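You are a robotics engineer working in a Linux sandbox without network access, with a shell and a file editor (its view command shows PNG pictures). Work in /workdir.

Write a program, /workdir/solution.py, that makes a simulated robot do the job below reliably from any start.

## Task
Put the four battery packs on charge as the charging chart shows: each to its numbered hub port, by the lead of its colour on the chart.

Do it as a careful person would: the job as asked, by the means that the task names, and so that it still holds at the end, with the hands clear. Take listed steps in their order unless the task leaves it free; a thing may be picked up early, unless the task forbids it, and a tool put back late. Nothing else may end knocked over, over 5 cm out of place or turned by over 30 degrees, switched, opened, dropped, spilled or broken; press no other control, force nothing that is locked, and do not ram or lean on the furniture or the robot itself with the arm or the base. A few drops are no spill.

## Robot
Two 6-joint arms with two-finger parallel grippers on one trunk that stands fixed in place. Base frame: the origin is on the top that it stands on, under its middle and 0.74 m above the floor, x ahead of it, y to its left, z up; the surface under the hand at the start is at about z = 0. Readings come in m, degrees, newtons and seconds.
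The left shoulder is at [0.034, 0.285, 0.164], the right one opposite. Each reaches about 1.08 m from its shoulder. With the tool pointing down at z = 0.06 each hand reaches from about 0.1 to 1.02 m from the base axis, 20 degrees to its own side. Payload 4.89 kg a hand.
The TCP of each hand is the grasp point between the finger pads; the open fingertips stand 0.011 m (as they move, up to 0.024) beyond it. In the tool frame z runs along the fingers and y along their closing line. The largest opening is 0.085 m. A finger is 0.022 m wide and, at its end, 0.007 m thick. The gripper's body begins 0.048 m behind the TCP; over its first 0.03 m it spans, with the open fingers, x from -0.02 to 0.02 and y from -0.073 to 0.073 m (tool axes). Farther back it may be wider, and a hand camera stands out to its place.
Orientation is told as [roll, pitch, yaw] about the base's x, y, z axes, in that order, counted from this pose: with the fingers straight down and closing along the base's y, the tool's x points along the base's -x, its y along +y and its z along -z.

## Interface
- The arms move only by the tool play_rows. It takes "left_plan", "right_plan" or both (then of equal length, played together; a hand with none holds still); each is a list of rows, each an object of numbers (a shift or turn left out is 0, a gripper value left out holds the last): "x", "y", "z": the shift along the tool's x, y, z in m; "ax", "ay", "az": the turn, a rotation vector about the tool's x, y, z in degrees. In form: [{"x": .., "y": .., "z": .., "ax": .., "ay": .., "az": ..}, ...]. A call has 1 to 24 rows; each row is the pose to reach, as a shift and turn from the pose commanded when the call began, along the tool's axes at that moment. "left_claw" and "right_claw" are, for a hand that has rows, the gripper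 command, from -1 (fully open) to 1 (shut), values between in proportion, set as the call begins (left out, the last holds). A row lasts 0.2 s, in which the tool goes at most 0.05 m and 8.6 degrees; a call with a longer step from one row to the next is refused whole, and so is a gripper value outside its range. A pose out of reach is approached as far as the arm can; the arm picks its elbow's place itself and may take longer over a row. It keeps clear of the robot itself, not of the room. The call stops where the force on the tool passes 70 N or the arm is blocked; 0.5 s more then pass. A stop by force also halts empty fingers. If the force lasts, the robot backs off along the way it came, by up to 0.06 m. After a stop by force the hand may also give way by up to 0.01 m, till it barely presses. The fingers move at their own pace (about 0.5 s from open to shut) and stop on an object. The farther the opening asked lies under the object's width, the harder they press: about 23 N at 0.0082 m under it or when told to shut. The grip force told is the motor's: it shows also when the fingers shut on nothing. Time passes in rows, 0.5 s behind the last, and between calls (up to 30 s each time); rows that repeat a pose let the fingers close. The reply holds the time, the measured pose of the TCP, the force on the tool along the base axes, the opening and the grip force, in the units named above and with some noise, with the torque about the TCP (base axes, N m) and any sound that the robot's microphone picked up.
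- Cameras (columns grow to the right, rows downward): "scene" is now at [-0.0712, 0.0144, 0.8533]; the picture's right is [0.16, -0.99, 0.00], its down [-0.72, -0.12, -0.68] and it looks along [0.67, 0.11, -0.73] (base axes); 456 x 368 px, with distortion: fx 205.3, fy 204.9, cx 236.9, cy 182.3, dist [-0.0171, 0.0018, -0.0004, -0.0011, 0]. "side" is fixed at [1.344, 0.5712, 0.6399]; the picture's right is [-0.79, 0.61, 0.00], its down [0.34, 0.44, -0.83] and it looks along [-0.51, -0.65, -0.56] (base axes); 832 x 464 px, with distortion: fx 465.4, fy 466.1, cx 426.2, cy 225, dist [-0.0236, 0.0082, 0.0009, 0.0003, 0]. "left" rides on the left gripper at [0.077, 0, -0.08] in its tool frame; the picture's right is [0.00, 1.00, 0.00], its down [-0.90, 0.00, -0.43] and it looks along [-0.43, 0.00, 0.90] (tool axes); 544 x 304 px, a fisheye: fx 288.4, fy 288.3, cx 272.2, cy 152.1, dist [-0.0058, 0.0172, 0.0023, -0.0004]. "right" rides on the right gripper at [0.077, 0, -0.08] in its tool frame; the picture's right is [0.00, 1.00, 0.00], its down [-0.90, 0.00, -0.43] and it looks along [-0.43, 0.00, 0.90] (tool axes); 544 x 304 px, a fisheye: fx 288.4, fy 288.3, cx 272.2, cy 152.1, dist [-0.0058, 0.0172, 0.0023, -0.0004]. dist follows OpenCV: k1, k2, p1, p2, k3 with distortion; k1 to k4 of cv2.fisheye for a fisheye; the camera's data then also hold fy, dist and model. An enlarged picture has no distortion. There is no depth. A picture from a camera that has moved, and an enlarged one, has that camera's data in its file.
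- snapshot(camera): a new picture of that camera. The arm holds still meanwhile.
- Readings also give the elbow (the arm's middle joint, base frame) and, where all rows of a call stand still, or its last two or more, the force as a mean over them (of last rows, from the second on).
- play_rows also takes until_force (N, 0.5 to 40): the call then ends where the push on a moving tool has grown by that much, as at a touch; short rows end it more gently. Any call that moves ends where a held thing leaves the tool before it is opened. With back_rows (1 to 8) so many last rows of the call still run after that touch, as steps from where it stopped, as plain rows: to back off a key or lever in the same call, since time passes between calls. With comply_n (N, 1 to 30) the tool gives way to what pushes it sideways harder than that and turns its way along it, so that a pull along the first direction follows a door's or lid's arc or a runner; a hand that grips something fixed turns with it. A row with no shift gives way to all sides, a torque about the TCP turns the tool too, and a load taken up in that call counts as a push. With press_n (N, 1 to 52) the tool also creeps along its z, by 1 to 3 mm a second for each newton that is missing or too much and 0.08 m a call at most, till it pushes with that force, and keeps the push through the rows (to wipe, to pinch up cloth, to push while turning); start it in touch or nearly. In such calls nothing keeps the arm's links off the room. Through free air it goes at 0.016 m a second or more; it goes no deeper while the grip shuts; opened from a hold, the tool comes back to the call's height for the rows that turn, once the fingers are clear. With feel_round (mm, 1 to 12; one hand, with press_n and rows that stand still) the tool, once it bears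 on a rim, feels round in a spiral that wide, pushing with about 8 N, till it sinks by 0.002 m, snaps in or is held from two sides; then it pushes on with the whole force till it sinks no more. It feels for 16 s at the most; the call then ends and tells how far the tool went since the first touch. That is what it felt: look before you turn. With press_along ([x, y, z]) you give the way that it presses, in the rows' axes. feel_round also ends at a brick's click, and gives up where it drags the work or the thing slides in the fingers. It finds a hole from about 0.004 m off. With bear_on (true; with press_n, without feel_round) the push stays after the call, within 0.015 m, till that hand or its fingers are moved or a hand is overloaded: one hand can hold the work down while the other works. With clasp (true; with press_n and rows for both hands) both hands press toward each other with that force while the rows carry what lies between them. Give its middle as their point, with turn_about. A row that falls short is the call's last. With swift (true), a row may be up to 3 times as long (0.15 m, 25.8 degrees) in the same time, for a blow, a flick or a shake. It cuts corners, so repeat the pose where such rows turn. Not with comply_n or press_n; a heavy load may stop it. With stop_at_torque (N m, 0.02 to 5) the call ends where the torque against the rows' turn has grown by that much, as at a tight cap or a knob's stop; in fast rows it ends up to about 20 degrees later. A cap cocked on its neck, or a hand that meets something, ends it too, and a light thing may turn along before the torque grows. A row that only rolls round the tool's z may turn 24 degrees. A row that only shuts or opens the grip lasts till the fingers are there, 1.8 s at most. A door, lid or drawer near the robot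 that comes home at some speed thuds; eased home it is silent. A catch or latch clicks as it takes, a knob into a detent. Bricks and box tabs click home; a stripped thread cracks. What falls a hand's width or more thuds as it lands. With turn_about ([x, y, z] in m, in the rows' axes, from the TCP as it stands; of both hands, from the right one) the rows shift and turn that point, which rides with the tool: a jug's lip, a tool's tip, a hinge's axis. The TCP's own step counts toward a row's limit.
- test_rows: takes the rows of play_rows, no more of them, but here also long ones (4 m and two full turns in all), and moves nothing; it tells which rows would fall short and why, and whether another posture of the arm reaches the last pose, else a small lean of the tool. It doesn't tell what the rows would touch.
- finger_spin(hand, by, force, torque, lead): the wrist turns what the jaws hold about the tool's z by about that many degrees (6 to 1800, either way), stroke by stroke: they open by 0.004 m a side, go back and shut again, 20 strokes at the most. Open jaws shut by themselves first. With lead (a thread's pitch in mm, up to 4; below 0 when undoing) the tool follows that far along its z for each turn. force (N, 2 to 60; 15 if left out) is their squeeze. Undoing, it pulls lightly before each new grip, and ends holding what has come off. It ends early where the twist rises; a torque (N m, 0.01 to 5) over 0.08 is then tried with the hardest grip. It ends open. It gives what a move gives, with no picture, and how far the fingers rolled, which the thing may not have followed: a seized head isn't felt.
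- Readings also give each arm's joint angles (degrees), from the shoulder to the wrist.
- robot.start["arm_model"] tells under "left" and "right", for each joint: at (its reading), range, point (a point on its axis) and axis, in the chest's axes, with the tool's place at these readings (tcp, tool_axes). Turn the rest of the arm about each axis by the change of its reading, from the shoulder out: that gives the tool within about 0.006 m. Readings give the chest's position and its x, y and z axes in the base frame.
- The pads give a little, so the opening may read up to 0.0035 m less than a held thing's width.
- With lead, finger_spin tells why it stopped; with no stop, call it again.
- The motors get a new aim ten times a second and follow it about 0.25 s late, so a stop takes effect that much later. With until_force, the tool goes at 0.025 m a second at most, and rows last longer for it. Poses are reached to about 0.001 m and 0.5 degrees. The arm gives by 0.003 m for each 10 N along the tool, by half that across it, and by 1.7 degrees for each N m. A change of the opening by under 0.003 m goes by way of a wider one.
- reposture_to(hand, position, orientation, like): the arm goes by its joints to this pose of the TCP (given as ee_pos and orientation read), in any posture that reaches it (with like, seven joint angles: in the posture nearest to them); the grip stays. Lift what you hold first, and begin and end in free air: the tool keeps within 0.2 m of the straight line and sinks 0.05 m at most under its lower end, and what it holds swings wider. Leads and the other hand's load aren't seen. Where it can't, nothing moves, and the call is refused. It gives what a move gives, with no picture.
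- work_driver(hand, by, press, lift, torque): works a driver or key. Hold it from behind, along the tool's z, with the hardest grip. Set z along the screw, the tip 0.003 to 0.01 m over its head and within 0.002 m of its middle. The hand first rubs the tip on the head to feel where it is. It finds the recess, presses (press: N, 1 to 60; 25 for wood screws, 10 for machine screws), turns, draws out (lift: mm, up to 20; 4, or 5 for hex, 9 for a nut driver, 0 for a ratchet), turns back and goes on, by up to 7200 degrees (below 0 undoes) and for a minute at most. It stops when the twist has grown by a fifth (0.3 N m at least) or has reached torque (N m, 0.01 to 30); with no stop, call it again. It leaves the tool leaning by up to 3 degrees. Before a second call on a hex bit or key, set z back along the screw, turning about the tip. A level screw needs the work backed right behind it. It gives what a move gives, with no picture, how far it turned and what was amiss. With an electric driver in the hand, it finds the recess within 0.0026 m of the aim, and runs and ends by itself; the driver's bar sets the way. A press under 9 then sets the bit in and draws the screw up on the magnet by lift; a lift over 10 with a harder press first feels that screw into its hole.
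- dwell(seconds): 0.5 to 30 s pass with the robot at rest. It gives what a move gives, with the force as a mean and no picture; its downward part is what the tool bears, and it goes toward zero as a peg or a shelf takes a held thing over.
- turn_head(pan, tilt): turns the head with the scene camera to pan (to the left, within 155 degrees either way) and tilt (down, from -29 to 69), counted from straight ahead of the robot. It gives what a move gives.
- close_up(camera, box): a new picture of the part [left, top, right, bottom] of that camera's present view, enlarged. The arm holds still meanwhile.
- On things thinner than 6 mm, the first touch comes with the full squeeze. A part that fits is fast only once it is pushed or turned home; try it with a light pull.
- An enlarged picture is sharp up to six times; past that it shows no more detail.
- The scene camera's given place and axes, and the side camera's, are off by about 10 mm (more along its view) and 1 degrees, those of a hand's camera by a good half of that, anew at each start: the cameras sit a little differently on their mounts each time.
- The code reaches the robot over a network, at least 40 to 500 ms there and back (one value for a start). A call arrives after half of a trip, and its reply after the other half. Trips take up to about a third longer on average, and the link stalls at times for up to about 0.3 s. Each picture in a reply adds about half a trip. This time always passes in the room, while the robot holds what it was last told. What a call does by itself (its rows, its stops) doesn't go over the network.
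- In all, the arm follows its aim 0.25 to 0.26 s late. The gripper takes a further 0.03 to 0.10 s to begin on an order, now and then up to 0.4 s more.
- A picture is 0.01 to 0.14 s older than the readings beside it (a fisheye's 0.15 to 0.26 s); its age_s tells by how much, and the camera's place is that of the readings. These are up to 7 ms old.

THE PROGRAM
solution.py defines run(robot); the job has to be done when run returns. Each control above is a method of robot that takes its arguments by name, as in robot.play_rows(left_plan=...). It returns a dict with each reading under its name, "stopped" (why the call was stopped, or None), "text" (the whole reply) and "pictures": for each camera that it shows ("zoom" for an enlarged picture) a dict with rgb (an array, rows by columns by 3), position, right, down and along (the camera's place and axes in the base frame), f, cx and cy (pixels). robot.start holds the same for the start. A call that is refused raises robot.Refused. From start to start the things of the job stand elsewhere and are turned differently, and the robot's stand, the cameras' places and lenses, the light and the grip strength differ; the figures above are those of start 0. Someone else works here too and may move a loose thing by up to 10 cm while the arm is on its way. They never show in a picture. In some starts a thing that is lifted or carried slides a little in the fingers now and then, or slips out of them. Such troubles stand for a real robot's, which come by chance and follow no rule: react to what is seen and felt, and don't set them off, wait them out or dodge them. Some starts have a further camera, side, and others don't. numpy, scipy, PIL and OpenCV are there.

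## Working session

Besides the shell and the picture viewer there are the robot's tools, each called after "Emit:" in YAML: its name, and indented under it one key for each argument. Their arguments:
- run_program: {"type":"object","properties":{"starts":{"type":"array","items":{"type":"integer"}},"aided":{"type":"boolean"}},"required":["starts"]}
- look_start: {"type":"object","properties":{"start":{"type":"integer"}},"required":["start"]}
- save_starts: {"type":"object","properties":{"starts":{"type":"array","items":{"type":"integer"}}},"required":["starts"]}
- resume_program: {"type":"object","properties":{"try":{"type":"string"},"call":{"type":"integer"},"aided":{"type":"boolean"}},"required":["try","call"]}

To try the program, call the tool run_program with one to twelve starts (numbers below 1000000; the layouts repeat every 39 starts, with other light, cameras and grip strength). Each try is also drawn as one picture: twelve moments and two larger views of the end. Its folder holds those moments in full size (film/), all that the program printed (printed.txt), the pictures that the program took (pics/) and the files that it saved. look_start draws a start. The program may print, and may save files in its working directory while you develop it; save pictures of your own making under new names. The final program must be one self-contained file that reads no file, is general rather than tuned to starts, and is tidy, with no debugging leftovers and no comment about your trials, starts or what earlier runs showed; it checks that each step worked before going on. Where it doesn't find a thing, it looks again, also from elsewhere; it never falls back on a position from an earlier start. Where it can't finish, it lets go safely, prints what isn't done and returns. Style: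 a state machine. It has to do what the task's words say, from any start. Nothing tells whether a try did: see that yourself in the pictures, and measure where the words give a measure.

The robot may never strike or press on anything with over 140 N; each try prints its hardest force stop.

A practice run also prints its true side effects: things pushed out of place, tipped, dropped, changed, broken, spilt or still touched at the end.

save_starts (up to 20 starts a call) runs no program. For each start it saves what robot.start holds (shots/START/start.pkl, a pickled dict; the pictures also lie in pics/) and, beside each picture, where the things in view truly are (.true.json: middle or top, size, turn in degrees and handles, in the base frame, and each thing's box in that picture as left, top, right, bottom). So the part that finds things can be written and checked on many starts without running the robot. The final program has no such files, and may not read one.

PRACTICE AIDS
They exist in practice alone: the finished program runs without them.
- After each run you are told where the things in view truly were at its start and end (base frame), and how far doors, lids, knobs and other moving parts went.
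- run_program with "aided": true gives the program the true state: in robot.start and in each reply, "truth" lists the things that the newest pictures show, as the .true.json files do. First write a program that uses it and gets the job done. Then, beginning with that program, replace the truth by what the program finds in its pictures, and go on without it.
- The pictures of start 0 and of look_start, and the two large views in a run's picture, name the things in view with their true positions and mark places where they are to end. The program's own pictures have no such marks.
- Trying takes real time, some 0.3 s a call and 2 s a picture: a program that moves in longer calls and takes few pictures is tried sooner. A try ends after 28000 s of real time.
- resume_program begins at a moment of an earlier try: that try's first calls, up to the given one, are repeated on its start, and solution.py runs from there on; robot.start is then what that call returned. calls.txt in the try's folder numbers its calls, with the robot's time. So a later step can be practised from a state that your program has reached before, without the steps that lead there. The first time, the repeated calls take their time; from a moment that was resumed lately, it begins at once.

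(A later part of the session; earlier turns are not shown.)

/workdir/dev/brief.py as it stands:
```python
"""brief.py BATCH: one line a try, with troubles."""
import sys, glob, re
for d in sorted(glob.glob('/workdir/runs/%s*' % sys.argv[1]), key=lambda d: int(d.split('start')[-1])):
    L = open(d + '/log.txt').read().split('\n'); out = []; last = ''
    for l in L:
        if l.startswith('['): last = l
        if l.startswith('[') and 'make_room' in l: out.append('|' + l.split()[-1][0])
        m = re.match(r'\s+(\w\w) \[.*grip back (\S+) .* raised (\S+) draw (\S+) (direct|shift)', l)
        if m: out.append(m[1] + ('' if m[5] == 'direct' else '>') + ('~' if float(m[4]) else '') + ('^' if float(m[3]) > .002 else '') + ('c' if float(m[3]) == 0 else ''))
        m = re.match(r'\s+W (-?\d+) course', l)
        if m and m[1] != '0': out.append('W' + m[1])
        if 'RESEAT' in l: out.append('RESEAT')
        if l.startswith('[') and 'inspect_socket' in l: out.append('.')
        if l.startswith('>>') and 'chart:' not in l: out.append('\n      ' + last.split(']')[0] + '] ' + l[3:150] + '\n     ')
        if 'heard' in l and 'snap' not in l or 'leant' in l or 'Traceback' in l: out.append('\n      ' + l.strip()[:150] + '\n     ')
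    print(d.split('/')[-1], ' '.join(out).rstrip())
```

Emit:
run_program:
  starts: [14,30,31,28,33,3,13,8,1,2,5,7]
  aided: true

```text
start 14: the program did not end by itself; ended at 313 s after 142 calls; force stops 0; side effects: sb leaflet was pushed out of place; cs lead red large is still touched; picture: runs/020_start14/film.png
truly, at the start (base frame, m): green lead middle [0.977, -0.077, 0.003]; large green plug middle [0.841, -0.049, 0.005], turned 104.0 degrees; small green plug middle [0.873, -0.168, 0.005], turned 109.0 degrees; red lead middle [0.922, -0.415, 0.002]; large red plug middle [0.797, -0.355, 0.005], turned 91.0 degrees; small red plug middle [0.8, -0.479, 0.004], turned 91.0 degrees; yellow lead middle [0.942, 0.328, 0.002]; large yellow plug middle [0.827, 0.252, 0.005], turned 97.0 degrees; small yellow plug middle [0.813, 0.375, 0.004], turned 97.0 degrees; blue lead middle [0.954, -0.101, 0.004]; large blue plug middle [0.818, -0.124, 0.005], turned 73.0 degrees; small blue plug middle [0.854, -0.004, 0.005], turned 72.0 degrees; battery pack middle [0.66, 0.26, 0.028], turned 90.0 degrees; battery pack middle [0.66, -0.25, 0.028], turned 90.0 degrees; battery pack middle [0.66, 0.15, 0.028], turned 90.0 degrees; charging chart middle [0.468, -0.033, 0.133], turned 90.0 degrees
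truly, at the end (base frame, m): green lead middle [0.96, -0.069, 0.002]; large green plug middle [0.84, -0.045, 0.005], turned 101.0 degrees; small green plug middle [0.838, -0.08, 0.004], turned 75.0 degrees; red lead middle [0.929, -0.424, 0.002]; large red plug middle [0.81, -0.381, 0.005], turned 90.0 degrees; small red plug middle [0.8, -0.479, 0.004], turned 91.0 degrees; yellow lead middle [0.942, 0.328, 0.002]; large yellow plug middle [0.827, 0.252, 0.005], turned 97.0 degrees; small yellow plug middle [0.813, 0.375, 0.004], turned 97.0 degrees; blue lead middle [0.954, -0.1, 0.004]; large blue plug middle [0.818, -0.124, 0.005], turned 73.0 degrees; small blue plug middle [0.854, -0.004, 0.004], turned 72.0 degrees; battery pack middle [0.66, -0.36, 0.028], turned 90.0 degrees; battery pack middle [0.66, -0.25, 0.028], turned 90.0 degrees; battery pack middle [0.66, 0.26, 0.028], turned 90.0 degrees; battery pack middle [0.66, 0.15, 0.028], turned 90.0 degrees
truly, parts that move: brown snack box left back ear turns from 90 (shut) to 0 (open) degrees: 0 at the start, 0 to 0 on the way, 0 at the end; brown snack box left side turns from 90 (shut) to 0 (open) degrees: 0 at the start, 0 to 0 on the way, 0 at the end; brown snack box left front ear turns from 90 (shut) to 0 (open) degrees: -0 at the start, -0 to -0 on the way, -0 at the end
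chart: pack A by the green lead to port 2, pack B by the red lead to port 4, pack C by the yellow lead to port 3, pack D by the blue lead to port 6

start 30: the program ran to its end; ended at 1630 s after 739 calls; force stops 0; side effects: none; picture: runs/020_start30/film.png
truly, at the start (base frame, m): green lead middle [0.94, -0.049, 0.002]; large green plug middle [0.802, -0.059, 0.005], turned 121.0 degrees; small green plug middle [0.866, -0.165, 0.004], turned 121.0 degrees; red lead middle [1.049, -0.27, -0.002]; large red plug middle [0.912, -0.258, 0.005], turned 112.0 degrees; small red plug middle [0.958, -0.373, 0.004], turned 112.0 degrees; yellow lead middle [0.91, 0.284, 0.003]; large yellow plug middle [0.774, 0.264, 0.005], turned 75.0 degrees; small yellow plug middle [0.812, 0.382, 0.004], turned 71.0 degrees; blue lead middle [0.921, 0.152, 0.003]; large blue plug middle [0.799, 0.073, 0.005], turned 99.0 degrees; small blue plug middle [0.802, 0.195, 0.004], turned 103.0 degrees; battery pack middle [0.66, -0.36, 0.028], turned 90.0 degrees; battery pack middle [0.66, -0.25, 0.028], turned 90.0 degrees; charging chart middle [0.461, -0.05, 0.133], turned 90.0 degrees; battery pack middle [0.66, 0.15, 0.028], turned 90.0 degrees
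truly, at the end (base frame, m): green lead middle [0.854, -0.231, 0.013]; large green plug middle [0.744, -0.104, 0.028], turned 90.0 degrees; small green plug middle [0.744, -0.361, 0.027], turned 90.0 degrees; red lead middle [0.859, -0.147, 0.012]; large red plug middle [0.744, -0.032, 0.028], turned 90.0 degrees; small red plug middle [0.744, -0.25, 0.028], turned 90.0 degrees; yellow lead middle [0.86, 0.044, 0.014]; large yellow plug middle [0.744, -0.068, 0.028], turned 90.0 degrees; small yellow plug middle [0.744, 0.15, 0.028], turned 89.0 degrees; blue lead middle [0.859, 0.147, 0.012]; large blue plug middle [0.744, 0.04, 0.028], turned 90.0 degrees; small blue plug middle [0.744, 0.26, 0.028], turned 90.0 degrees; battery pack middle [0.66, -0.25, 0.028], turned 90.0 degrees; battery pack middle [0.66, 0.26, 0.028], turned 90.0 degrees; battery pack middle [0.66, -0.36, 0.028], turned 90.0 degrees; charging chart middle [0.461, -0.05, 0.133], turned 90.0 degrees
truly, parts that move: brown snack box left back ear turns from 90 (shut) to 0 (open) degrees: 0 at the start, 0 to 0 on the way, 0 at the end; brown snack box left side turns from 90 (shut) to 0 (open) degrees: 0 at the start, 0 to 0 on the way, 0 at the end; brown snack box left front ear turns from 90 (shut) to 0 (open) degrees: -0 at the start, -0 to -0 on the way, -0 at the end
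chart: pack A by the green lead to port 2, pack B by the red lead to port 4, pack C by the yellow lead to port 3, pack D by the blue lead to port 6
lift: the fingers do not hold the large green plug (gap 15.9 mm)
inspect_socket: the large green plug is not in its socket
inspect_socket: the large green plug is not in its socket
inspect_socket: the large green plug is not in its socket
inspect_socket: the large green plug is not in its socket
inspect_socket: the large green plug is not in its socket
inspect_socket: the large green plug is not in its socket
inspect_socket: the large green plug is not in its socket
inspect_socket: the large green plug is not in its socket
not done: the large green plug is not in port 2

start 31: the program ran to its end; ended at 1658 s after 648 calls; force stops 0; side effects: none; picture: runs/020_start31/film.png
truly, at the start (base frame, m): green lead middle [1.001, -0.101, 0.002]; large green plug middle [0.875, -0.044, 0.005], turned 92.0 degrees; small green plug middle [0.88, -0.168, 0.004], turned 92.0 degrees; red lead middle [0.932, -0.367, 0.002]; large red plug middle [0.806, -0.31, 0.005], turned 93.0 degrees; small red plug middle [0.812, -0.434, 0.004], turned 93.0 degrees; yellow lead middle [0.938, 0.168, 0.003]; large yellow plug middle [0.802, 0.195, 0.005], turned 52.0 degrees; small yellow plug middle [0.879, 0.292, 0.004], turned 52.0 degrees; blue lead middle [0.981, 0.063, 0.003]; large blue plug middle [0.859, -0.003, 0.005], turned 92.0 degrees; small blue plug middle [0.856, 0.12, 0.005], turned 93.0 degrees; charging chart middle [0.468, -0.027, 0.133], turned 90.0 degrees; battery pack middle [0.66, 0.15, 0.028], turned 90.0 degrees; battery pack middle [0.66, 0.26, 0.028], turned 90.0 degrees;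 battery pack middle [0.66, -0.36, 0.028], turned 90.0 degrees
truly, at the end (base frame, m): green lead middle [0.853, -0.222, 0.012]; large green plug middle [0.744, -0.104, 0.028], turned 90.0 degrees; small green plug middle [0.744, -0.361, 0.028], turned 90.0 degrees; red lead middle [0.855, -0.159, 0.014]; large red plug middle [0.744, -0.032, 0.028], turned 90.0 degrees; small red plug middle [0.744, -0.25, 0.028], turned 90.0 degrees; yellow lead middle [0.86, 0.041, 0.014]; large yellow plug middle [0.744, -0.068, 0.028], turned 90.0 degrees; small yellow plug middle [0.744, 0.15, 0.028], turned 90.0 degrees; blue lead middle [0.859, 0.148, 0.012]; large blue plug middle [0.744, 0.04, 0.028], turned 90.0 degrees; small blue plug middle [0.744, 0.26, 0.028], turned 90.0 degrees; battery pack middle [0.66, 0.26, 0.028], turned 90.0 degrees; battery pack middle [0.659, -0.25, 0.028], turned 90.0 degrees; battery pack middle [0.66, -0.36, 0.028], turned 90.0 degrees; battery pack middle [0.66, 0.15, 0.028], turned 90.0 degrees
truly, parts that move: brown snack box left back ear turns from 90 (shut) to 0 (open) degrees: 0 at the start, 0 to 0 on the way, 0 at the end; brown snack box left side turns from 90 (shut) to 0 (open) degrees: 0 at the start, 0 to 0 on the way, 0 at the end; brown snack box left front ear turns from 90 (shut) to 0 (open) degrees: -0 at the start, -0 to -0 on the way, -0 at the end
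chart: pack A by the green lead to port 2, pack B by the red lead to port 4, pack C by the yellow lead to port 3, pack D by the blue lead to port 6
all packs are on charge as the chart shows

start 28: the program ran to its end; ended at 1805 s after 837 calls; force stops 0; side effects: none; picture: runs/020_start28/film.png
truly, at the start (base frame, m): green lead middle [0.969, -0.127, 0.003]; large green plug middle [0.835, -0.093, 0.005], turned 104.0 degrees; small green plug middle [0.86, -0.212, 0.004], turned 106.0 degrees; red lead middle [0.956, -0.409, 0.002]; large red plug middle [0.838, -0.336, 0.005], turned 85.0 degrees; small red plug middle [0.828, -0.46, 0.004], turned 85.0 degrees; yellow lead middle [0.933, 0.274, 0.002]; large yellow plug middle [0.847, 0.165, 0.005], turned 115.0 degrees; small yellow plug middle [0.796, 0.278, 0.004], turned 115.0 degrees; blue lead middle [0.911, -0.018, 0.003]; large blue plug middle [0.777, -0.036, 0.005], turned 74.0 degrees; small blue plug middle [0.812, 0.082, 0.004], turned 71.0 degrees; battery pack middle [0.66, 0.21, 0.028], turned 90.0 degrees; battery pack middle [0.66, 0.1, 0.028], turned 90.0 degrees; charging chart middle [0.479, -0.065, 0.133], turned 90.0 degrees; battery pack middle [0.66, -0.3, 0.028], turned 90.0 degrees
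truly, at the end (base frame, m): green lead middle [0.853, -0.271, 0.014]; large green plug middle [0.744, -0.154, 0.028], turned 90.0 degrees; small green plug middle [0.744, -0.41, 0.028], turned 90.0 degrees; red lead middle [0.853, -0.215, 0.012]; large red plug middle [0.744, -0.082, 0.028], turned 90.0 degrees; small red plug middle [0.744, -0.3, 0.028], turned 90.0 degrees; yellow lead middle [0.856, 0.008, 0.015]; large yellow plug middle [0.744, -0.118, 0.028], turned 90.0 degrees; small yellow plug middle [0.744, 0.1, 0.028], turned 90.0 degrees; blue lead middle [0.854, 0.078, 0.012]; large blue plug middle [0.744, -0.01, 0.028], turned 90.0 degrees; small blue plug middle [0.744, 0.21, 0.028], turned 90.0 degrees; charging chart middle [0.479, -0.065, 0.133], turned 90.0 degrees; battery pack middle [0.659, -0.3, 0.028], turned 90.0 degrees; battery pack middle [0.66, 0.21, 0.028], turned 90.0 degrees; battery pack middle [0.659, -0.41, 0.028], turned 90.0 degrees
truly, parts that move: brown snack box left back ear turns from 90 (shut) to 0 (open) degrees: 0 at the start, 0 to 0 on the way, 0 at the end; brown snack box left side turns from 90 (shut) to 0 (open) degrees: 0 at the start, 0 to 0 on the way, 0 at the end; brown snack box left front ear turns from 90 (shut) to 0 (open) degrees: -0 at the start, -0 to -0 on the way, -0 at the end
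chart: pack A by the green lead to port 2, pack B by the red lead to port 4, pack C by the yellow lead to port 3, pack D by the blue lead to port 6
inspect_socket: the large yellow plug is not in its socket
inspect_socket: the large yellow plug is not in its socket
inspect_socket: the large yellow plug is not in its socket
inspect_socket: the large yellow plug is not in its socket
inspect_socket: the large yellow plug is not in its socket
inspect_socket: the large yellow plug is not in its socket
inspect_socket: the large yellow plug is not in its socket
inspect_socket: the large yellow plug is not in its socket
not done: the large yellow plug is not in port 3

start 33: the program ran to its end; ended at 1763 s after 824 calls; force stops 0; side effects: none; picture: runs/020_start33/film.png
truly, at the start (base frame, m): green lead middle [0.955, -0.034, 0.003]; large green plug middle [0.817, -0.07, 0.005], turned 129.0 degrees; small green plug middle [0.903, -0.155, 0.004], turned 127.0 degrees; red lead middle [0.957, -0.354, 0.002]; large red plug middle [0.834, -0.29, 0.005], turned 89.0 degrees; small red plug middle [0.833, -0.414, 0.004], turned 89.0 degrees; yellow lead middle [0.926, 0.242, 0.002]; large yellow plug middle [0.791, 0.213, 0.005], turned 76.0 degrees; small yellow plug middle [0.822, 0.333, 0.004], turned 76.0 degrees; blue lead middle [0.927, 0.038, 0.003]; large blue plug middle [0.788, 0.057, 0.005], turned 56.0 degrees; small blue plug middle [0.861, 0.157, 0.004], turned 57.0 degrees; battery pack middle [0.66, 0.26, 0.028], turned 90.0 degrees; battery pack middle [0.66, 0.15, 0.028], turned 90.0 degrees; charging chart middle [0.468, -0.009, 0.133], turned 91.0 degrees; battery pack middle [0.66, -0.25, 0.028], turned 90.0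 degrees
truly, at the end (base frame, m): green lead middle [0.853, -0.221, 0.012]; large green plug middle [0.744, -0.104, 0.028], turned 90.0 degrees; small green plug middle [0.744, -0.36, 0.028], turned 90.0 degrees; red lead middle [0.855, -0.162, 0.016]; large red plug middle [0.744, -0.032, 0.028], turned 90.0 degrees; small red plug middle [0.744, -0.25, 0.028], turned 90.0 degrees; yellow lead middle [0.857, 0.058, 0.014]; large yellow plug middle [0.744, -0.068, 0.028], turned 90.0 degrees; small yellow plug middle [0.744, 0.15, 0.028], turned 90.0 degrees; blue lead middle [0.854, 0.128, 0.011]; large blue plug middle [0.744, 0.04, 0.028], turned 90.0 degrees; small blue plug middle [0.744, 0.26, 0.028], turned 89.0 degrees; battery pack middle [0.66, 0.26, 0.028], turned 90.0 degrees; battery pack middle [0.659, -0.25, 0.028], turned 90.0 degrees; battery pack middle [0.659, -0.36, 0.028], turned 90.0 degrees; battery pack middle [0.66, 0.15, 0.028], turned 90.0 degrees
truly, parts that move: brown snack box left back ear turns from 90 (shut) to 0 (open) degrees: 0 at the start, 0 to 0 on the way, 0 at the end; brown snack box left side turns from 90 (shut) to 0 (open) degrees: 0 at the start, 0 to 0 on the way, 0 at the end; brown snack box left front ear turns from 90 (shut) to 0 (open) degrees: -0 at the start, -0 to -0 on the way, -0 at the end
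chart: pack A by the green lead to port 2, pack B by the red lead to port 4, pack C by the yellow lead to port 3, pack D by the blue lead to port 6
all packs are on charge as the chart shows

start 3: the program ran to its end; ended at 1588 s after 639 calls; force stops 0; side effects: none; picture: runs/020_start3/film.png
truly, at the start (base frame, m): green lead middle [0.95, -0.226, 0.003]; large green plug middle [0.872, -0.114, 0.005], turned 59.0 degrees; small green plug middle [0.813, -0.22, 0.004], turned 62.0 degrees; red lead middle [0.902, -0.339, 0.003]; large red plug middle [0.781, -0.272, 0.005], turned 84.0 degrees; small red plug middle [0.776, -0.394, 0.004], turned 85.0 degrees; yellow lead middle [0.972, 0.249, 0.002]; large yellow plug middle [0.834, 0.249, 0.005], turned 63.0 degrees; small yellow plug middle [0.89, 0.359, 0.004], turned 63.0 degrees; blue lead middle [0.924, -0.029, 0.002]; large blue plug middle [0.786, -0.033, 0.005], turned 65.0 degrees; small blue plug middle [0.839, 0.079, 0.004], turned 65.0 degrees; battery pack middle [0.66, -0.36, 0.028], turned 90.0 degrees; battery pack middle [0.66, -0.25, 0.028], turned 90.0 degrees; charging chart middle [0.469, -0.01, 0.133], turned 92.0 degrees; battery pack middle [0.66, 0.15, 0.028], turned 90.0 degrees
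truly, at the end (base frame, m): green lead middle [0.854, -0.234, 0.012]; large green plug middle [0.744, -0.104, 0.028], turned 90.0 degrees; small green plug middle [0.744, -0.361, 0.028], turned 90.0 degrees; red lead middle [0.86, -0.141, 0.013]; large red plug middle [0.744, -0.032, 0.028], turned 90.0 degrees; small red plug middle [0.744, -0.249, 0.028], turned 91.0 degrees; yellow lead middle [0.859, 0.044, 0.013]; large yellow plug middle [0.744, -0.068, 0.028], turned 90.0 degrees; small yellow plug middle [0.744, 0.15, 0.028], turned 90.0 degrees; blue lead middle [0.859, 0.148, 0.013]; large blue plug middle [0.744, 0.04, 0.028], turned 90.0 degrees; small blue plug middle [0.744, 0.26, 0.028], turned 90.0 degrees; battery pack middle [0.659, -0.25, 0.028], turned 90.0 degrees; battery pack middle [0.66, 0.26, 0.028], turned 90.0 degrees; battery pack middle [0.66, -0.36, 0.028], turned 90.0 degrees; battery pack middle [0.66, 0.15, 0.028], turned 90.0 degrees
truly, parts that move: brown snack box left back ear turns from 90 (shut) to 0 (open) degrees: 0 at the start, 0 to 0 on the way, 0 at the end; brown snack box left side turns from 90 (shut) to 0 (open) degrees: 0 at the start, 0 to 0 on the way, 0 at the end
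chart: pack A by the green lead to port 2, pack B by the red lead to port 4, pack C by the yellow lead to port 3, pack D by the blue lead to port 6
inspect_socket: the large green plug is not in its socket
inspect_socket: the large green plug is not in its socket
inspect_socket: the large green plug is not in its socket
inspect_socket: the large green plug is not in its socket
inspect_socket: the large green plug is not in its socket
inspect_socket: the large green plug is not in its socket
inspect_socket: the large green plug is not in its socket
inspect_socket: the large green plug is not in its socket
not done: the large green plug is not in port 2

start 13: the program ran to its end; ended at 2081 s after 883 calls; force stops 0; side effects: none; picture: runs/020_start13/film.png
truly, at the start (base frame, m): green lead middle [0.984, -0.049, 0.003]; large green plug middle [0.847, -0.05, 0.005], turned 117.0 degrees; small green plug middle [0.902, -0.16, 0.004], turned 117.0 degrees; red lead middle [0.925, -0.336, 0.002]; large red plug middle [0.811, -0.258, 0.005], turned 82.0 degrees; small red plug middle [0.794, -0.381, 0.004], turned 82.0 degrees; yellow lead middle [0.998, 0.18, 0.003]; large yellow plug middle [0.9, 0.076, 0.005], turned 112.0 degrees; small yellow plug middle [0.864, 0.204, 0.004], turned 107.0 degrees; blue lead middle [0.955, 0.038, 0.003]; large blue plug middle [0.817, 0.03, 0.005], turned 66.0 degrees; small blue plug middle [0.867, 0.144, 0.004], turned 67.0 degrees; charging chart middle [0.461, -0.05, 0.133], turned 90.0 degrees; battery pack middle [0.66, 0.15, 0.028], turned 90.0 degrees; battery pack middle [0.66, -0.25, 0.028], turned 90.0 degrees; battery pack middle [0.66, 0.26, 0.028], turned 90.0 degrees
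truly, at the end (base frame, m): green lead middle [0.851, -0.217, 0.014]; large green plug middle [0.744, -0.104, 0.028], turned 90.0 degrees; small green plug middle [0.744, -0.36, 0.028], turned 90.0 degrees; red lead middle [0.854, -0.166, 0.012]; large red plug middle [0.745, -0.033, 0.029], turned 89.0 degrees; small red plug middle [0.744, -0.25, 0.028], turned 90.0 degrees; yellow lead middle [0.859, 0.043, 0.013]; large yellow plug middle [0.744, -0.068, 0.028], turned 90.0 degrees; small yellow plug middle [0.744, 0.15, 0.028], turned 90.0 degrees; blue lead middle [0.86, 0.151, 0.013]; large blue plug middle [0.744, 0.04, 0.028], turned 90.0 degrees; small blue plug middle [0.744, 0.26, 0.028], turned 90.0 degrees; battery pack middle [0.659, -0.25, 0.028], turned 90.0 degrees; battery pack middle [0.66, 0.26, 0.028], turned 90.0 degrees; battery pack middle [0.659, -0.36, 0.028], turned 90.0 degrees; charging chart middle [0.461, -0.05, 0.133], turned 90.0 degrees
truly, parts that move: brown snack box left back ear turns from 90 (shut) to 0 (open) degrees: 0 at the start, 0 to 0 on the way, 0 at the end; brown snack box left side turns from 90 (shut) to 0 (open) degrees: 0 at the start, 0 to 0 on the way, 0 at the end; brown snack box left front ear turns from 90 (shut) to 0 (open) degrees: -0 at the start, -0 to -0 on the way, -0 at the end
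chart: pack A by the green lead to port 2, pack B by the red lead to port 4, pack C by the yellow lead to port 3, pack D by the blue lead to port 6
all packs are on charge as the chart shows

start 8: the program did not end by itself; ended at 712 s after 383 calls; force stops 0; side effects: none; picture: runs/020_start8/film.png
truly, at the start (base frame, m): green lead middle [0.995, -0.171, 0.003]; large green plug middle [0.872, -0.108, 0.005], turned 89.0 degrees; small green plug middle [0.871, -0.232, 0.004], turned 89.0 degrees; red lead middle [1.038, -0.368, 0.0]; large red plug middle [0.921, -0.296, 0.005], turned 85.0 degrees; small red plug middle [0.911, -0.42, 0.004], turned 85.0 degrees; yellow lead middle [0.903, 0.249, 0.002]; large yellow plug middle [0.782, 0.181, 0.005], turned 93.0 degrees; small yellow plug middle [0.777, 0.305, 0.004], turned 93.0 degrees; blue lead middle [1.003, -0.116, 0.002]; large blue plug middle [0.876, -0.172, 0.005], turned 87.0 degrees; small blue plug middle [0.884, -0.048, 0.004], turned 87.0 degrees; charging chart middle [0.476, -0.087, 0.133], turned 90.0 degrees; battery pack middle [0.66, 0.21, 0.028], turned 90.0 degrees; battery pack middle [0.66, 0.1, 0.028], turned 90.0 degrees; battery pack middle [0.66, -0.3, 0.028], turned 90.0 degrees
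truly, at the end (base frame, m): green lead middle [0.854, -0.281, 0.014]; large green plug middle [0.744, -0.154, 0.028], turned 90.0 degrees; small green plug middle [0.744, -0.41, 0.028], turned 90.0 degrees; red lead middle [0.905, -0.317, 0.008]; large red plug middle [0.84, -0.27, 0.005], turned 91.0 degrees; small red plug middle [0.744, -0.3, 0.028], turned 90.0 degrees; yellow lead middle [0.855, 0.011, 0.013]; large yellow plug middle [0.744, -0.118, 0.028], turned 90.0 degrees; small yellow plug middle [0.744, 0.1, 0.028], turned 90.0 degrees; blue lead middle [0.877, 0.058, 0.009]; large blue plug middle [0.853, -0.148, 0.005], turned 146.0 degrees; small blue plug middle [0.744, 0.21, 0.028], turned 90.0 degrees; battery pack middle [0.66, 0.1, 0.028], turned 90.0 degrees; battery pack middle [0.66, 0.21, 0.028], turned 90.0 degrees; charging chart middle [0.476, -0.087, 0.133], turned 90.0 degrees; battery pack middle [0.66, -0.3, 0.028], turned 90.0 degrees
truly, parts that move: brown snack box left back ear turns from 90 (shut) to 0 (open) degrees: 0 at the start, 0 to 0 on the way, 0 at the end; brown snack box left side turns from 90 (shut) to 0 (open) degrees: 0 at the start, 0 to 0 on the way, 0 at the end; brown snack box left front ear turns from 90 (shut) to 0 (open) degrees: -0 at the start, -0 to -0 on the way, -0 at the end
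chart: pack A by the green lead to port 2, pack B by the red lead to port 4, pack C by the yellow lead to port 3, pack D by the blue lead to port 6

start 1: the program ran to its end; ended at 1058 s after 704 calls; force stops 0; side effects: none; picture: runs/020_start1/film.png
truly, at the start (base frame, m): green lead middle [0.969, -0.076, 0.002]; large green plug middle [0.835, -0.042, 0.005], turned 102.0 degrees; small green plug middle [0.862, -0.163, 0.004], turned 102.0 degrees; red lead middle [0.969, -0.342, 0.002]; large red plug middle [0.835, -0.304, 0.005], turned 101.0 degrees; small red plug middle [0.859, -0.426, 0.004], turned 101.0 degrees; yellow lead middle [0.903, 0.336, 0.002]; large yellow plug middle [0.818, 0.227, 0.005], turned 115.0 degrees; small yellow plug middle [0.765, 0.339, 0.004], turned 115.0 degrees; blue lead middle [0.946, 0.111, 0.002]; large blue plug middle [0.844, 0.018, 0.005], turned 106.0 degrees; small blue plug middle [0.81, 0.137, 0.004], turned 106.0 degrees; battery pack middle [0.66, -0.25, 0.028], turned 90.0 degrees; charging chart middle [0.461, -0.05, 0.133], turned 90.0 degrees; battery pack middle [0.66, -0.36, 0.028], turned 90.0 degrees; battery pack middle [0.66, 0.26, 0.028], turned 90.0 degrees
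truly, at the end (base frame, m): green lead middle [0.853, -0.222, 0.012]; large green plug middle [0.744, -0.104, 0.028], turned 90.0 degrees; small green plug middle [0.744, -0.36, 0.028], turned 90.0 degrees; red lead middle [0.855, -0.159, 0.014]; large red plug middle [0.744, -0.032, 0.028], turned 90.0 degrees; small red plug middle [0.744, -0.25, 0.028], turned 90.0 degrees; yellow lead middle [0.86, 0.044, 0.014]; large yellow plug middle [0.744, -0.068, 0.028], turned 90.0 degrees; small yellow plug middle [0.744, 0.15, 0.028], turned 90.0 degrees; blue lead middle [0.859, 0.152, 0.012]; large blue plug middle [0.744, 0.04, 0.028], turned 90.0 degrees; small blue plug middle [0.744, 0.26, 0.028], turned 90.0 degrees; battery pack middle [0.66, 0.26, 0.028], turned 90.0 degrees; battery pack middle [0.659, -0.25, 0.028], turned 90.0 degrees; battery pack middle [0.659, -0.36, 0.028], turned 90.0 degrees; charging chart middle [0.461, -0.05, 0.133], turned 90.0 degrees
truly, parts that move: brown snack box left back ear turns from 90 (shut) to 0 (open) degrees: 0 at the start, 0 to 0 on the way, 0 at the end; brown snack box left side turns from 90 (shut) to 0 (open) degrees: 0 at the start, 0 to 0 on the way, 0 at the end
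chart: pack A by the green lead to port 2, pack B by the red lead to port 4, pack C by the yellow lead to port 3, pack D by the blue lead to port 6
inspect_socket: the large green plug is not in its socket
inspect_socket: the large green plug is not in its socket
inspect_socket: the large green plug is not in its socket
inspect_socket: the large green plug is not in its socket
inspect_socket: the large green plug is not in its socket
inspect_socket: the large green plug is not in its socket
inspect_socket: the large green plug is not in its socket
inspect_socket: the large green plug is not in its socket
inspect_socket: the large green plug is not in its socket
not done: the large green plug is not in port 2

start 2: the program ran to its end; ended at 1088 s after 629 calls; force stops 0; side effects: none; picture: runs/020_start2/film.png
truly, at the start (base frame, m): green lead middle [0.962, -0.172, 0.002]; large green plug middle [0.876, -0.064, 0.005], turned 65.0 degrees; small green plug middle [0.824, -0.176, 0.004], turned 65.0 degrees; red lead middle [0.928, -0.361, 0.002]; large red plug middle [0.829, -0.265, 0.005], turned 73.0 degrees; small red plug middle [0.792, -0.383, 0.004], turned 73.0 degrees; yellow lead middle [0.978, 0.289, 0.002]; large yellow plug middle [0.874, 0.197, 0.005], turned 105.0 degrees; small yellow plug middle [0.843, 0.317, 0.004], turned 105.0 degrees; blue lead middle [0.939, 0.145, 0.002]; large blue plug middle [0.858, 0.037, 0.005], turned 120.0 degrees; small blue plug middle [0.797, 0.145, 0.004], turned 120.0 degrees; battery pack middle [0.66, -0.36, 0.028], turned 90.0 degrees; battery pack middle [0.66, -0.25, 0.028], turned 90.0 degrees; battery pack middle [0.66, 0.15, 0.028], turned 90.0 degrees; charging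 chart middle [0.461, -0.05, 0.133], turned 90.0 degrees
truly, at the end (base frame, m): green lead middle [0.853, -0.223, 0.015]; large green plug middle [0.744, -0.104, 0.028], turned 90.0 degrees; small green plug middle [0.744, -0.36, 0.028], turned 90.0 degrees; red lead middle [0.854, -0.157, 0.011]; large red plug middle [0.744, -0.032, 0.028], turned 90.0 degrees; small red plug middle [0.744, -0.25, 0.028], turned 90.0 degrees; yellow lead middle [0.857, 0.056, 0.014]; large yellow plug middle [0.744, -0.068, 0.028], turned 90.0 degrees; small yellow plug middle [0.744, 0.15, 0.028], turned 90.0 degrees; blue lead middle [0.853, 0.126, 0.012]; large blue plug middle [0.744, 0.04, 0.028], turned 90.0 degrees; small blue plug middle [0.744, 0.26, 0.028], turned 89.0 degrees; battery pack middle [0.66, 0.26, 0.028], turned 90.0 degrees; battery pack middle [0.659, -0.25, 0.028], turned 90.0 degrees; battery pack middle [0.659, -0.36, 0.028], turned 90.0 degrees; charging chart middle [0.461, -0.05, 0.133], turned 90.0 degrees
truly, parts that move: brown snack box left back ear turns from 90 (shut) to 0 (open) degrees: 0 at the start, 0 to 0 on the way, 0 at the end; brown snack box left side turns from 90 (shut) to 0 (open) degrees: 0 at the start, 0 to 0 on the way, 0 at the end
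chart: pack A by the green lead to port 2, pack B by the red lead to port 4, pack C by the yellow lead to port 3, pack D by the blue lead to port 6
lift: the fingers do not hold the small yellow plug (gap 0.1 mm)
all packs are on charge as the chart shows

start 5: the program ran to its end; ended at 1281 s after 728 calls; force stops 0; side effects: none; picture: runs/020_start5/film.png
truly, at the start (base frame, m): green lead middle [0.944, -0.129, 0.002]; large green plug middle [0.833, -0.048, 0.005], turned 81.0 degrees; small green plug middle [0.813, -0.17, 0.004], turned 81.0 degrees; red lead middle [1.029, -0.32, 0.001]; large red plug middle [0.914, -0.243, 0.005], turned 83.0 degrees; small red plug middle [0.9, -0.366, 0.004], turned 83.0 degrees; yellow lead middle [0.919, 0.355, 0.002]; large yellow plug middle [0.827, 0.252, 0.005], turned 111.0 degrees; small yellow plug middle [0.782, 0.368, 0.004], turned 111.0 degrees; blue lead middle [0.906, 0.095, 0.002]; large blue plug middle [0.775, 0.052, 0.005], turned 81.0 degrees; small blue plug middle [0.794, 0.174, 0.004], turned 81.0 degrees; battery pack middle [0.66, 0.15, 0.028], turned 90.0 degrees; charging chart middle [0.47, -0.052, 0.133], turned 92.0 degrees; battery pack middle [0.66, 0.26, 0.028], turned 90.0 degrees; battery pack middle [0.66, -0.25, 0.028], turned 90.0 degrees
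truly, at the end (base frame, m): green lead middle [0.854, -0.23, 0.014]; large green plug middle [0.744, -0.104, 0.028], turned 90.0 degrees; small green plug middle [0.744, -0.36, 0.028], turned 90.0 degrees; red lead middle [0.859, -0.148, 0.012]; large red plug middle [0.744, -0.032, 0.028], turned 90.0 degrees; small red plug middle [0.744, -0.25, 0.028], turned 90.0 degrees; yellow lead middle [0.86, 0.045, 0.014]; large yellow plug middle [0.744, -0.068, 0.028], turned 90.0 degrees; small yellow plug middle [0.744, 0.151, 0.028], turned 90.0 degrees; blue lead middle [0.86, 0.146, 0.012]; large blue plug middle [0.744, 0.04, 0.028], turned 90.0 degrees; small blue plug middle [0.744, 0.259, 0.028], turned 90.0 degrees; battery pack middle [0.659, -0.25, 0.028], turned 90.0 degrees; battery pack middle [0.66, 0.26, 0.028], turned 90.0 degrees; charging chart middle [0.47, -0.052, 0.133], turned 92.0 degrees; battery pack middle [0.659, -0.36, 0.028], turned 90.0 degrees
truly, parts that move: brown snack box left side turns from 90 (shut) to 0 (open) degrees: 0 at the start, 0 to 0 on the way, 0 at the end; brown snack box left back ear turns from 90 (shut) to 0 (open) degrees: 0 at the start, 0 to 0 on the way, 0 at the end; brown snack box left front ear turns from 90 (shut) to 0 (open) degrees: -0 at the start, -0 to -0 on the way, -0 at the end
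chart: pack A by the green lead to port 2, pack B by the red lead to port 4, pack C by the yellow lead to port 3, pack D by the blue lead to port 6
check_crossings: the right hand fell short of its aim
inspect_socket: the large green plug is not in its socket
inspect_socket: the large green plug is not in its socket
inspect_socket: the large green plug is not in its socket
inspect_socket: the large green plug is not in its socket
inspect_socket: the large green plug is not in its socket
inspect_socket: the large green plug is not in its socket
inspect_socket: the large green plug is not in its socket
inspect_socket: the large green plug is not in its socket
inspect_socket: the large green plug is not in its socket
not done: the large green plug is not in port 2

start 7: the program ran to its end; ended at 916 s after 588 calls; force stops 0; side effects: none; picture: runs/020_start7/film.png
truly, at the start (base frame, m): green lead middle [0.927, -0.206, 0.002]; large green plug middle [0.838, -0.099, 0.005], turned 66.0 degrees; small green plug middle [0.789, -0.213, 0.004], turned 66.0 degrees; red lead middle [0.964, -0.344, 0.002]; large red plug middle [0.826, -0.347, 0.005], turned 118.0 degrees; small red plug middle [0.884, -0.457, 0.004], turned 118.0 degrees; yellow lead middle [0.893, 0.328, 0.002]; large yellow plug middle [0.775, 0.256, 0.005], turned 94.0 degrees; small yellow plug middle [0.766, 0.38, 0.004], turned 94.0 degrees; blue lead middle [0.913, 0.074, 0.002]; large blue plug middle [0.776, 0.055, 0.005], turned 71.0 degrees; small blue plug middle [0.817, 0.172, 0.004], turned 71.0 degrees; charging chart middle [0.461, -0.05, 0.133], turned 90.0 degrees; battery pack middle [0.66, -0.25, 0.028], turned 90.0 degrees; battery pack middle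 [0.66, 0.15, 0.028], turned 90.0 degrees; battery pack middle [0.66, 0.26, 0.028], turned 90.0 degrees
truly, at the end (base frame, m): green lead middle [0.854, -0.233, 0.013]; large green plug middle [0.744, -0.104, 0.028], turned 90.0 degrees; small green plug middle [0.744, -0.36, 0.028], turned 90.0 degrees; red lead middle [0.86, -0.143, 0.012]; large red plug middle [0.744, -0.032, 0.028], turned 90.0 degrees; small red plug middle [0.744, -0.25, 0.028], turned 90.0 degrees; yellow lead middle [0.86, 0.045, 0.014]; large yellow plug middle [0.744, -0.068, 0.028], turned 90.0 degrees; small yellow plug middle [0.744, 0.15, 0.028], turned 90.0 degrees; blue lead middle [0.859, 0.146, 0.012]; large blue plug middle [0.744, 0.04, 0.028], turned 90.0 degrees; small blue plug middle [0.744, 0.26, 0.028], turned 90.0 degrees; battery pack middle [0.66, -0.25, 0.028], turned 90.0 degrees; battery pack middle [0.66, 0.26, 0.028], turned 90.0 degrees; battery pack middle [0.659, -0.36, 0.028], turned 90.0 degrees; charging chart middle [0.461, -0.05, 0.133], turned 90.0 degrees
truly, parts that move: brown snack box left back ear turns from 90 (shut) to 0 (open) degrees: 0 at the start, 0 to 0 on the way, 0 at the end; brown snack box left side turns from 90 (shut) to 0 (open) degrees: 0 at the start, 0 to 0 on the way, 0 at the end
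chart: pack A by the green lead to port 2, pack B by the red lead to port 4, pack C by the yellow lead to port 3, pack D by the blue lead to port 6
all packs are on charge as the chart shows
```

```bash
cd /workdir && python dev/brief.py 020 | grep -v 'is not in its socket' | grep -v '^ *\.* *$' ; tail -5 runs/020_start14/log.txt; tail -5 runs/020_start8/log.txt; ls runs/020_start14 runs/020_start8; tail -3 runs/020_start14/calls.txt | cut -c1-300; cat runs/020_start14/printed.txt
```

```text
020_start1 |r gL gS rL rS |l yL> bS yS yL bL . 
      . RESEAT gL 
      ! 405 play_rows  ['heard: pop']
      . RESEAT gL 
      ! 433 play_rows  ['heard: pop']
      . RESEAT gL 
      ! 474 play_rows  ['heard: pop']
      . . RESEAT yL 
      ! 598 play_rows  ['heard: pop']
      . . RESEAT yL 
      ! 624 play_rows  ['heard: pop']
      . . . . . |r . . 
      [684 t=1006] not done: the large green plug is not in port 2
020_start2 |r gL> rL rS gS |l bS yL> bL gL> gL yL yS 
      [459 t=738] lift: the fingers do not hold the small yellow plug (gap 0.1 mm)
      yS . RESEAT gL 
      ! 518 play_rows  ['heard: pop']
      . RESEAT gL 
      ! 547 play_rows  ['heard: pop']
      . . . . . . |r . . 
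      [609 t=1036] all packs are on charge as the chart shows
020_start3 |r gL> bL gS rL rS gL |l yL yS bS . 
      . . RESEAT yL 
      ! 535 play_rows  ['heard: pop']
      . . RESEAT yL 
      ! 559 play_rows  ['heard: pop']
      . . . . . |r . . 
      [619 t=1531] not done: the large green plug is not in port 2
020_start5 |r bL gL rL rS> rS> rS 
      [279 t=473] check_crossings: the right hand fell short of its aim
      gS |l bS> yL yS bS . 
      . . RESEAT yL 
      ! 618 play_rows  ['heard: pop']
      . . RESEAT yL 
      ! 645 play_rows  ['heard: pop']
      . . . . . |r . . 
      [708 t=1226] not done: the large green plug is not in port 2
020_start7 |r bL gS> gL rL rS gS |l bS> yL yS bS . RESEAT gL 
      ! 403 play_rows  ['heard: pop']
      . RESEAT gL 
      ! 429 play_rows  ['heard: pop']
      . . . RESEAT yL 
      ! 463 play_rows  ['heard: pop']
      . . . RESEAT yL 
      ! 493 play_rows  ['heard: pop']
      . . . . . . |r . . 
      [568 t=864] all packs are on charge as the chart shows
020_start8 |r W-1 bS> W-1 rL> W-1 bL> W-1 gL W-1 gS rS |l yL yS bS
020_start13 |r W2 gL> W1 bL>~^ gS> rL rS |l yL> yS> bS yS gL>~c gL~ bL>~ bL yL |r gS . . . . . . RESEAT bL 
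      ! 751 play_rows  ['heard: pop']
      . . . . . . RESEAT bL 
      ! 794 play_rows  ['heard: pop']
      . . . . . . |l . . 
      [863 t=2032] all packs are on charge as the chart shows
020_start14 |r W-1 gS> rL>
020_start28 |r W2 gL> W1 bL> rL rS |l W1 yL> W1 bL> bS |r gL bL gS |l yL yS . RESEAT rL 
      ! 595 play_rows  ['heard: pop']
      . RESEAT rL 
      ! 617 play_rows  ['heard: pop']
      . . 
      . . . |r . . . 
      [804 t=1717] not done: the large yellow plug is not in port 3
020_start30 |r gL 
      [107 t=207] lift: the fingers do not hold the large green plug (gap 15.9 mm)
      gL rL rS> rS gS bL |l bS> yL yS bS . 
      . . RESEAT yL 
      ! 630 play_rows  ['heard: pop']
      . . RESEAT yL 
      ! 657 play_rows  ['heard: pop']
      . . . . . |r . . 
      [719 t=1578] not done: the large green plug is not in port 2
020_start31 |r gL> gL bL> gS bL rL rS |l yL> bS yL yS . RESEAT gL 
      ! 527 play_rows  ['heard: pop']
      . RESEAT gL 
      ! 558 play_rows  ['heard: pop']
      . . . . . . |r . . 
      [627 t=1596] all packs are on charge as the chart shows
020_start33 |r W2 gS W2 gL> W1 |l W1 bS bL> bL |r rL> |l gL> gL yL yS |r rL rS . . . . . . RESEAT bL 
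      ! 664 play_rows  ['heard: pop']
      . . . . . . RESEAT bL 
      ! 709 play_rows  ['heard: pop']
      . . . . . . |l . . 
      [804 t=1708] all packs are on charge as the chart shows
      push 136 [ -0.  -0. -20.] 3 from [ 0.803  -0.3545  0.0417] went [  0.2  -0.1 -17.8] F [ 0.5  0.5 -0.4] True gap 0.0262
      gap 0.0161 38.1 offset [-0.0062  0.     -0.0198]
[138 t=305] lift right
[140 t=308] carry right
[141 t=309] lay_down right
[378 t=707] overview left
      socket bS dy 0.19 [-0.6  0.9] yaw -0.0 m0.86 true [0.7435 0.21   0.028 ] yaw 0 tilt 90 z [0.024, 0.032]
      socket rS dy -0.32 [0.  0.3] yaw 0.0 m0.83 true [ 0.7435 -0.3     0.028 ] yaw 0 tilt 90 z [0.024, 0.032]
      socket yL dy -0.14 [ 0.5 -0.1] yaw -0.6 m0.78 true [ 0.7448 -0.118   0.028 ] yaw 0 tilt 90 z [0.023, 0.033]
      socket yS dy 0.08 [-0.3  0.2] yaw 0.3 m0.93 true [0.7435 0.1    0.028 ] yaw 0 tilt 90 z [0.024, 0.032]
runs/020_start14:
calls.txt
film
film.png
log.txt
pics
printed.txt
solution.py

runs/020_start8:
calls.txt
film
film.png
log.txt
pics
printed.txt
solution.py
140 307.7 s play_rows
141 309.0 s play_rows
142 312.5 s play_rows
chart: pack A by the green lead to port 2, pack B by the red lead to port 4, pack C by the yellow lead to port 3, pack D by the blue lead to port 6
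```

```bash
cd /workdir && free -m; cat /sys/fs/cgroup/memory.max /sys/fs/cgroup/memory.peak /sys/fs/cgroup/memory.events 2>/dev/null; dmesg 2>/dev/null | tail; ls -la runs/020_start14 runs/020_start8 runs/020_start2; grep -h 'course' runs/020_start14/log.txt runs/020_start8/log.txt; df -h /workdir; du -sh runs
```

```text
               total        used        free      shared  buff/cache   available
Mem:            3987         429        3259          13         565        3557
Swap:              0           0           0
runs/020_start14:
total 1244
drwxr-xr-x  4 agent agent    4096 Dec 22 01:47 .
drwxr-xr-x 74 agent agent    4096 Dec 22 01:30 ..
-rw-r--r--  1 agent agent    2807 Jan  1  1970 calls.txt
drwxr-xr-x  2 agent agent    4096 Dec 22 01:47 film
-rw-r--r--  1 agent agent 1152539 Jan  1  1970 film.png
-rw-r--r--  1 agent agent    3729 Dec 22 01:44 log.txt
drwxr-xr-x  2 agent agent    4096 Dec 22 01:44 pics
-rw-r--r--  1 agent agent     148 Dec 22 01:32 printed.txt
-rw-r--r--  1 agent agent   86980 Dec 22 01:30 solution.py

runs/020_start2:
total 86248
drwxr-xr-x  4 agent agent     4096 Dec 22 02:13 .
drwxr-xr-x 74 agent agent     4096 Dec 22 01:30 ..
-rw-r--r--  1 agent agent    13232 Jan  1  1970 calls.txt
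drwxr-xr-x  2 agent agent     4096 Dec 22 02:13 film
-rw-r--r--  1 agent agent  1345112 Jan  1  1970 film.png
-rw-r--r--  1 agent agent    30766 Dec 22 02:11 log.txt
drwxr-xr-x  2 agent agent    12288 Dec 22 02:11 pics
-rw-r--r--  1 agent agent      256 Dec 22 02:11 printed.txt
-rw-r--r--  1 agent agent    86980 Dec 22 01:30 solution.py
-rw-r--r--  1 agent agent 86796298 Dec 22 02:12 views.pkl

runs/020_start8:
total 1460
drwxr-xr-x  4 agent agent    4096 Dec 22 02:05 .
drwxr-xr-x 74 agent agent    4096 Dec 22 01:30 ..
-rw-r--r--  1 agent agent    7980 Jan  1  1970 calls.txt
drwxr-xr-x  2 agent agent    4096 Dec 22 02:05 film
-rw-r--r--  1 agent agent 1359503 Jan  1  1970 film.png
-rw-r--r--  1 agent agent   15605 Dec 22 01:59 log.txt
drwxr-xr-x  2 agent agent    4096 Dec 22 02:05 pics
-rw-r--r--  1 agent agent     148 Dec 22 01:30 printed.txt
-rw-r--r--  1 agent agent   86980 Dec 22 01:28 solution.py
      W -1 course 21.5 bSl(6.7) bLr(0.4) gLr rLr(0.4) rSr gSr(2.3) yLl(3.0) ySl W -2 -> inspect gS [ 0.84   -0.08    0.0045] cpu 53.9
      W 0 course 9.1 bSl(1.1) bLr(0.4) gSr(0.4) gLr(0.4) rLr(3.0) rSr yLl(3.0) ySl W 0 -> inspect rL [ 0.81   -0.38    0.0045] cpu 48.4
      W -1 course 11.1 gLr gSr(0.7) rSr bLr(2.4) rLr(3.0) bSr(3.2) yLl(1.6) ySl(1.2) W 0 -> inspect bS [ 0.84   -0.02    0.0045] cpu 64.2
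      W -1 course 7.9 gLr gSr(0.7) yLl(0.4) ySl bSl(0.4) bLr(3.5) rLr(3.0) rSr W 0 -> inspect rL [ 0.84   -0.27    0.0045] cpu 51.2
      W -1 course 5.9 gLr gSr(0.3) rSr yLl(0.4) ySl bSl(0.3) bLr(3.5) rLr(1.2) W 0 -> inspect bL [ 0.87   -0.14    0.0045] cpu 37.5
      W -1 course 3.9 gLr(0.4) gSr rSr yLl(0.4) ySl bSl(1.2) bLr rLr(1.2) W 0 -> inspect gL False cpu 0.9
      W -1 course 3.6 gSr rSr yLl(0.4) ySl bSl(1.2) bLr rLr(1.2) W 0 -> inspect gS False cpu 0.4
      W 0 course 3.7 rSr yLl(0.4) ySl bSl(1.2) bLr rLr(1.2) W 0 -> inspect rS False cpu 0.3
      W 0 course 3.1 yLl(0.4) ySl bSl(1.2) bLr rLr(1.2) W 0 -> make_room None False cpu 0.2
      W 0 course 3.1 yLl(0.4) ySl bSl(1.2) bLr rLr(1.2) W 0 -> inspect yL False cpu 0.5
      W 0 course 2.8 ySl bSl(1.2) bLr rLr(1.2) W 0 -> inspect yS False cpu 0.3
      W 0 course 2.9 bSl(1.2) bLr rLr(1.2) W 0 -> inspect bS False cpu 0.3
Filesystem      Size  Used Avail Use% Mounted on
/dev/vda        252G  6.5G   75G   8% /
4.9G	runs
```

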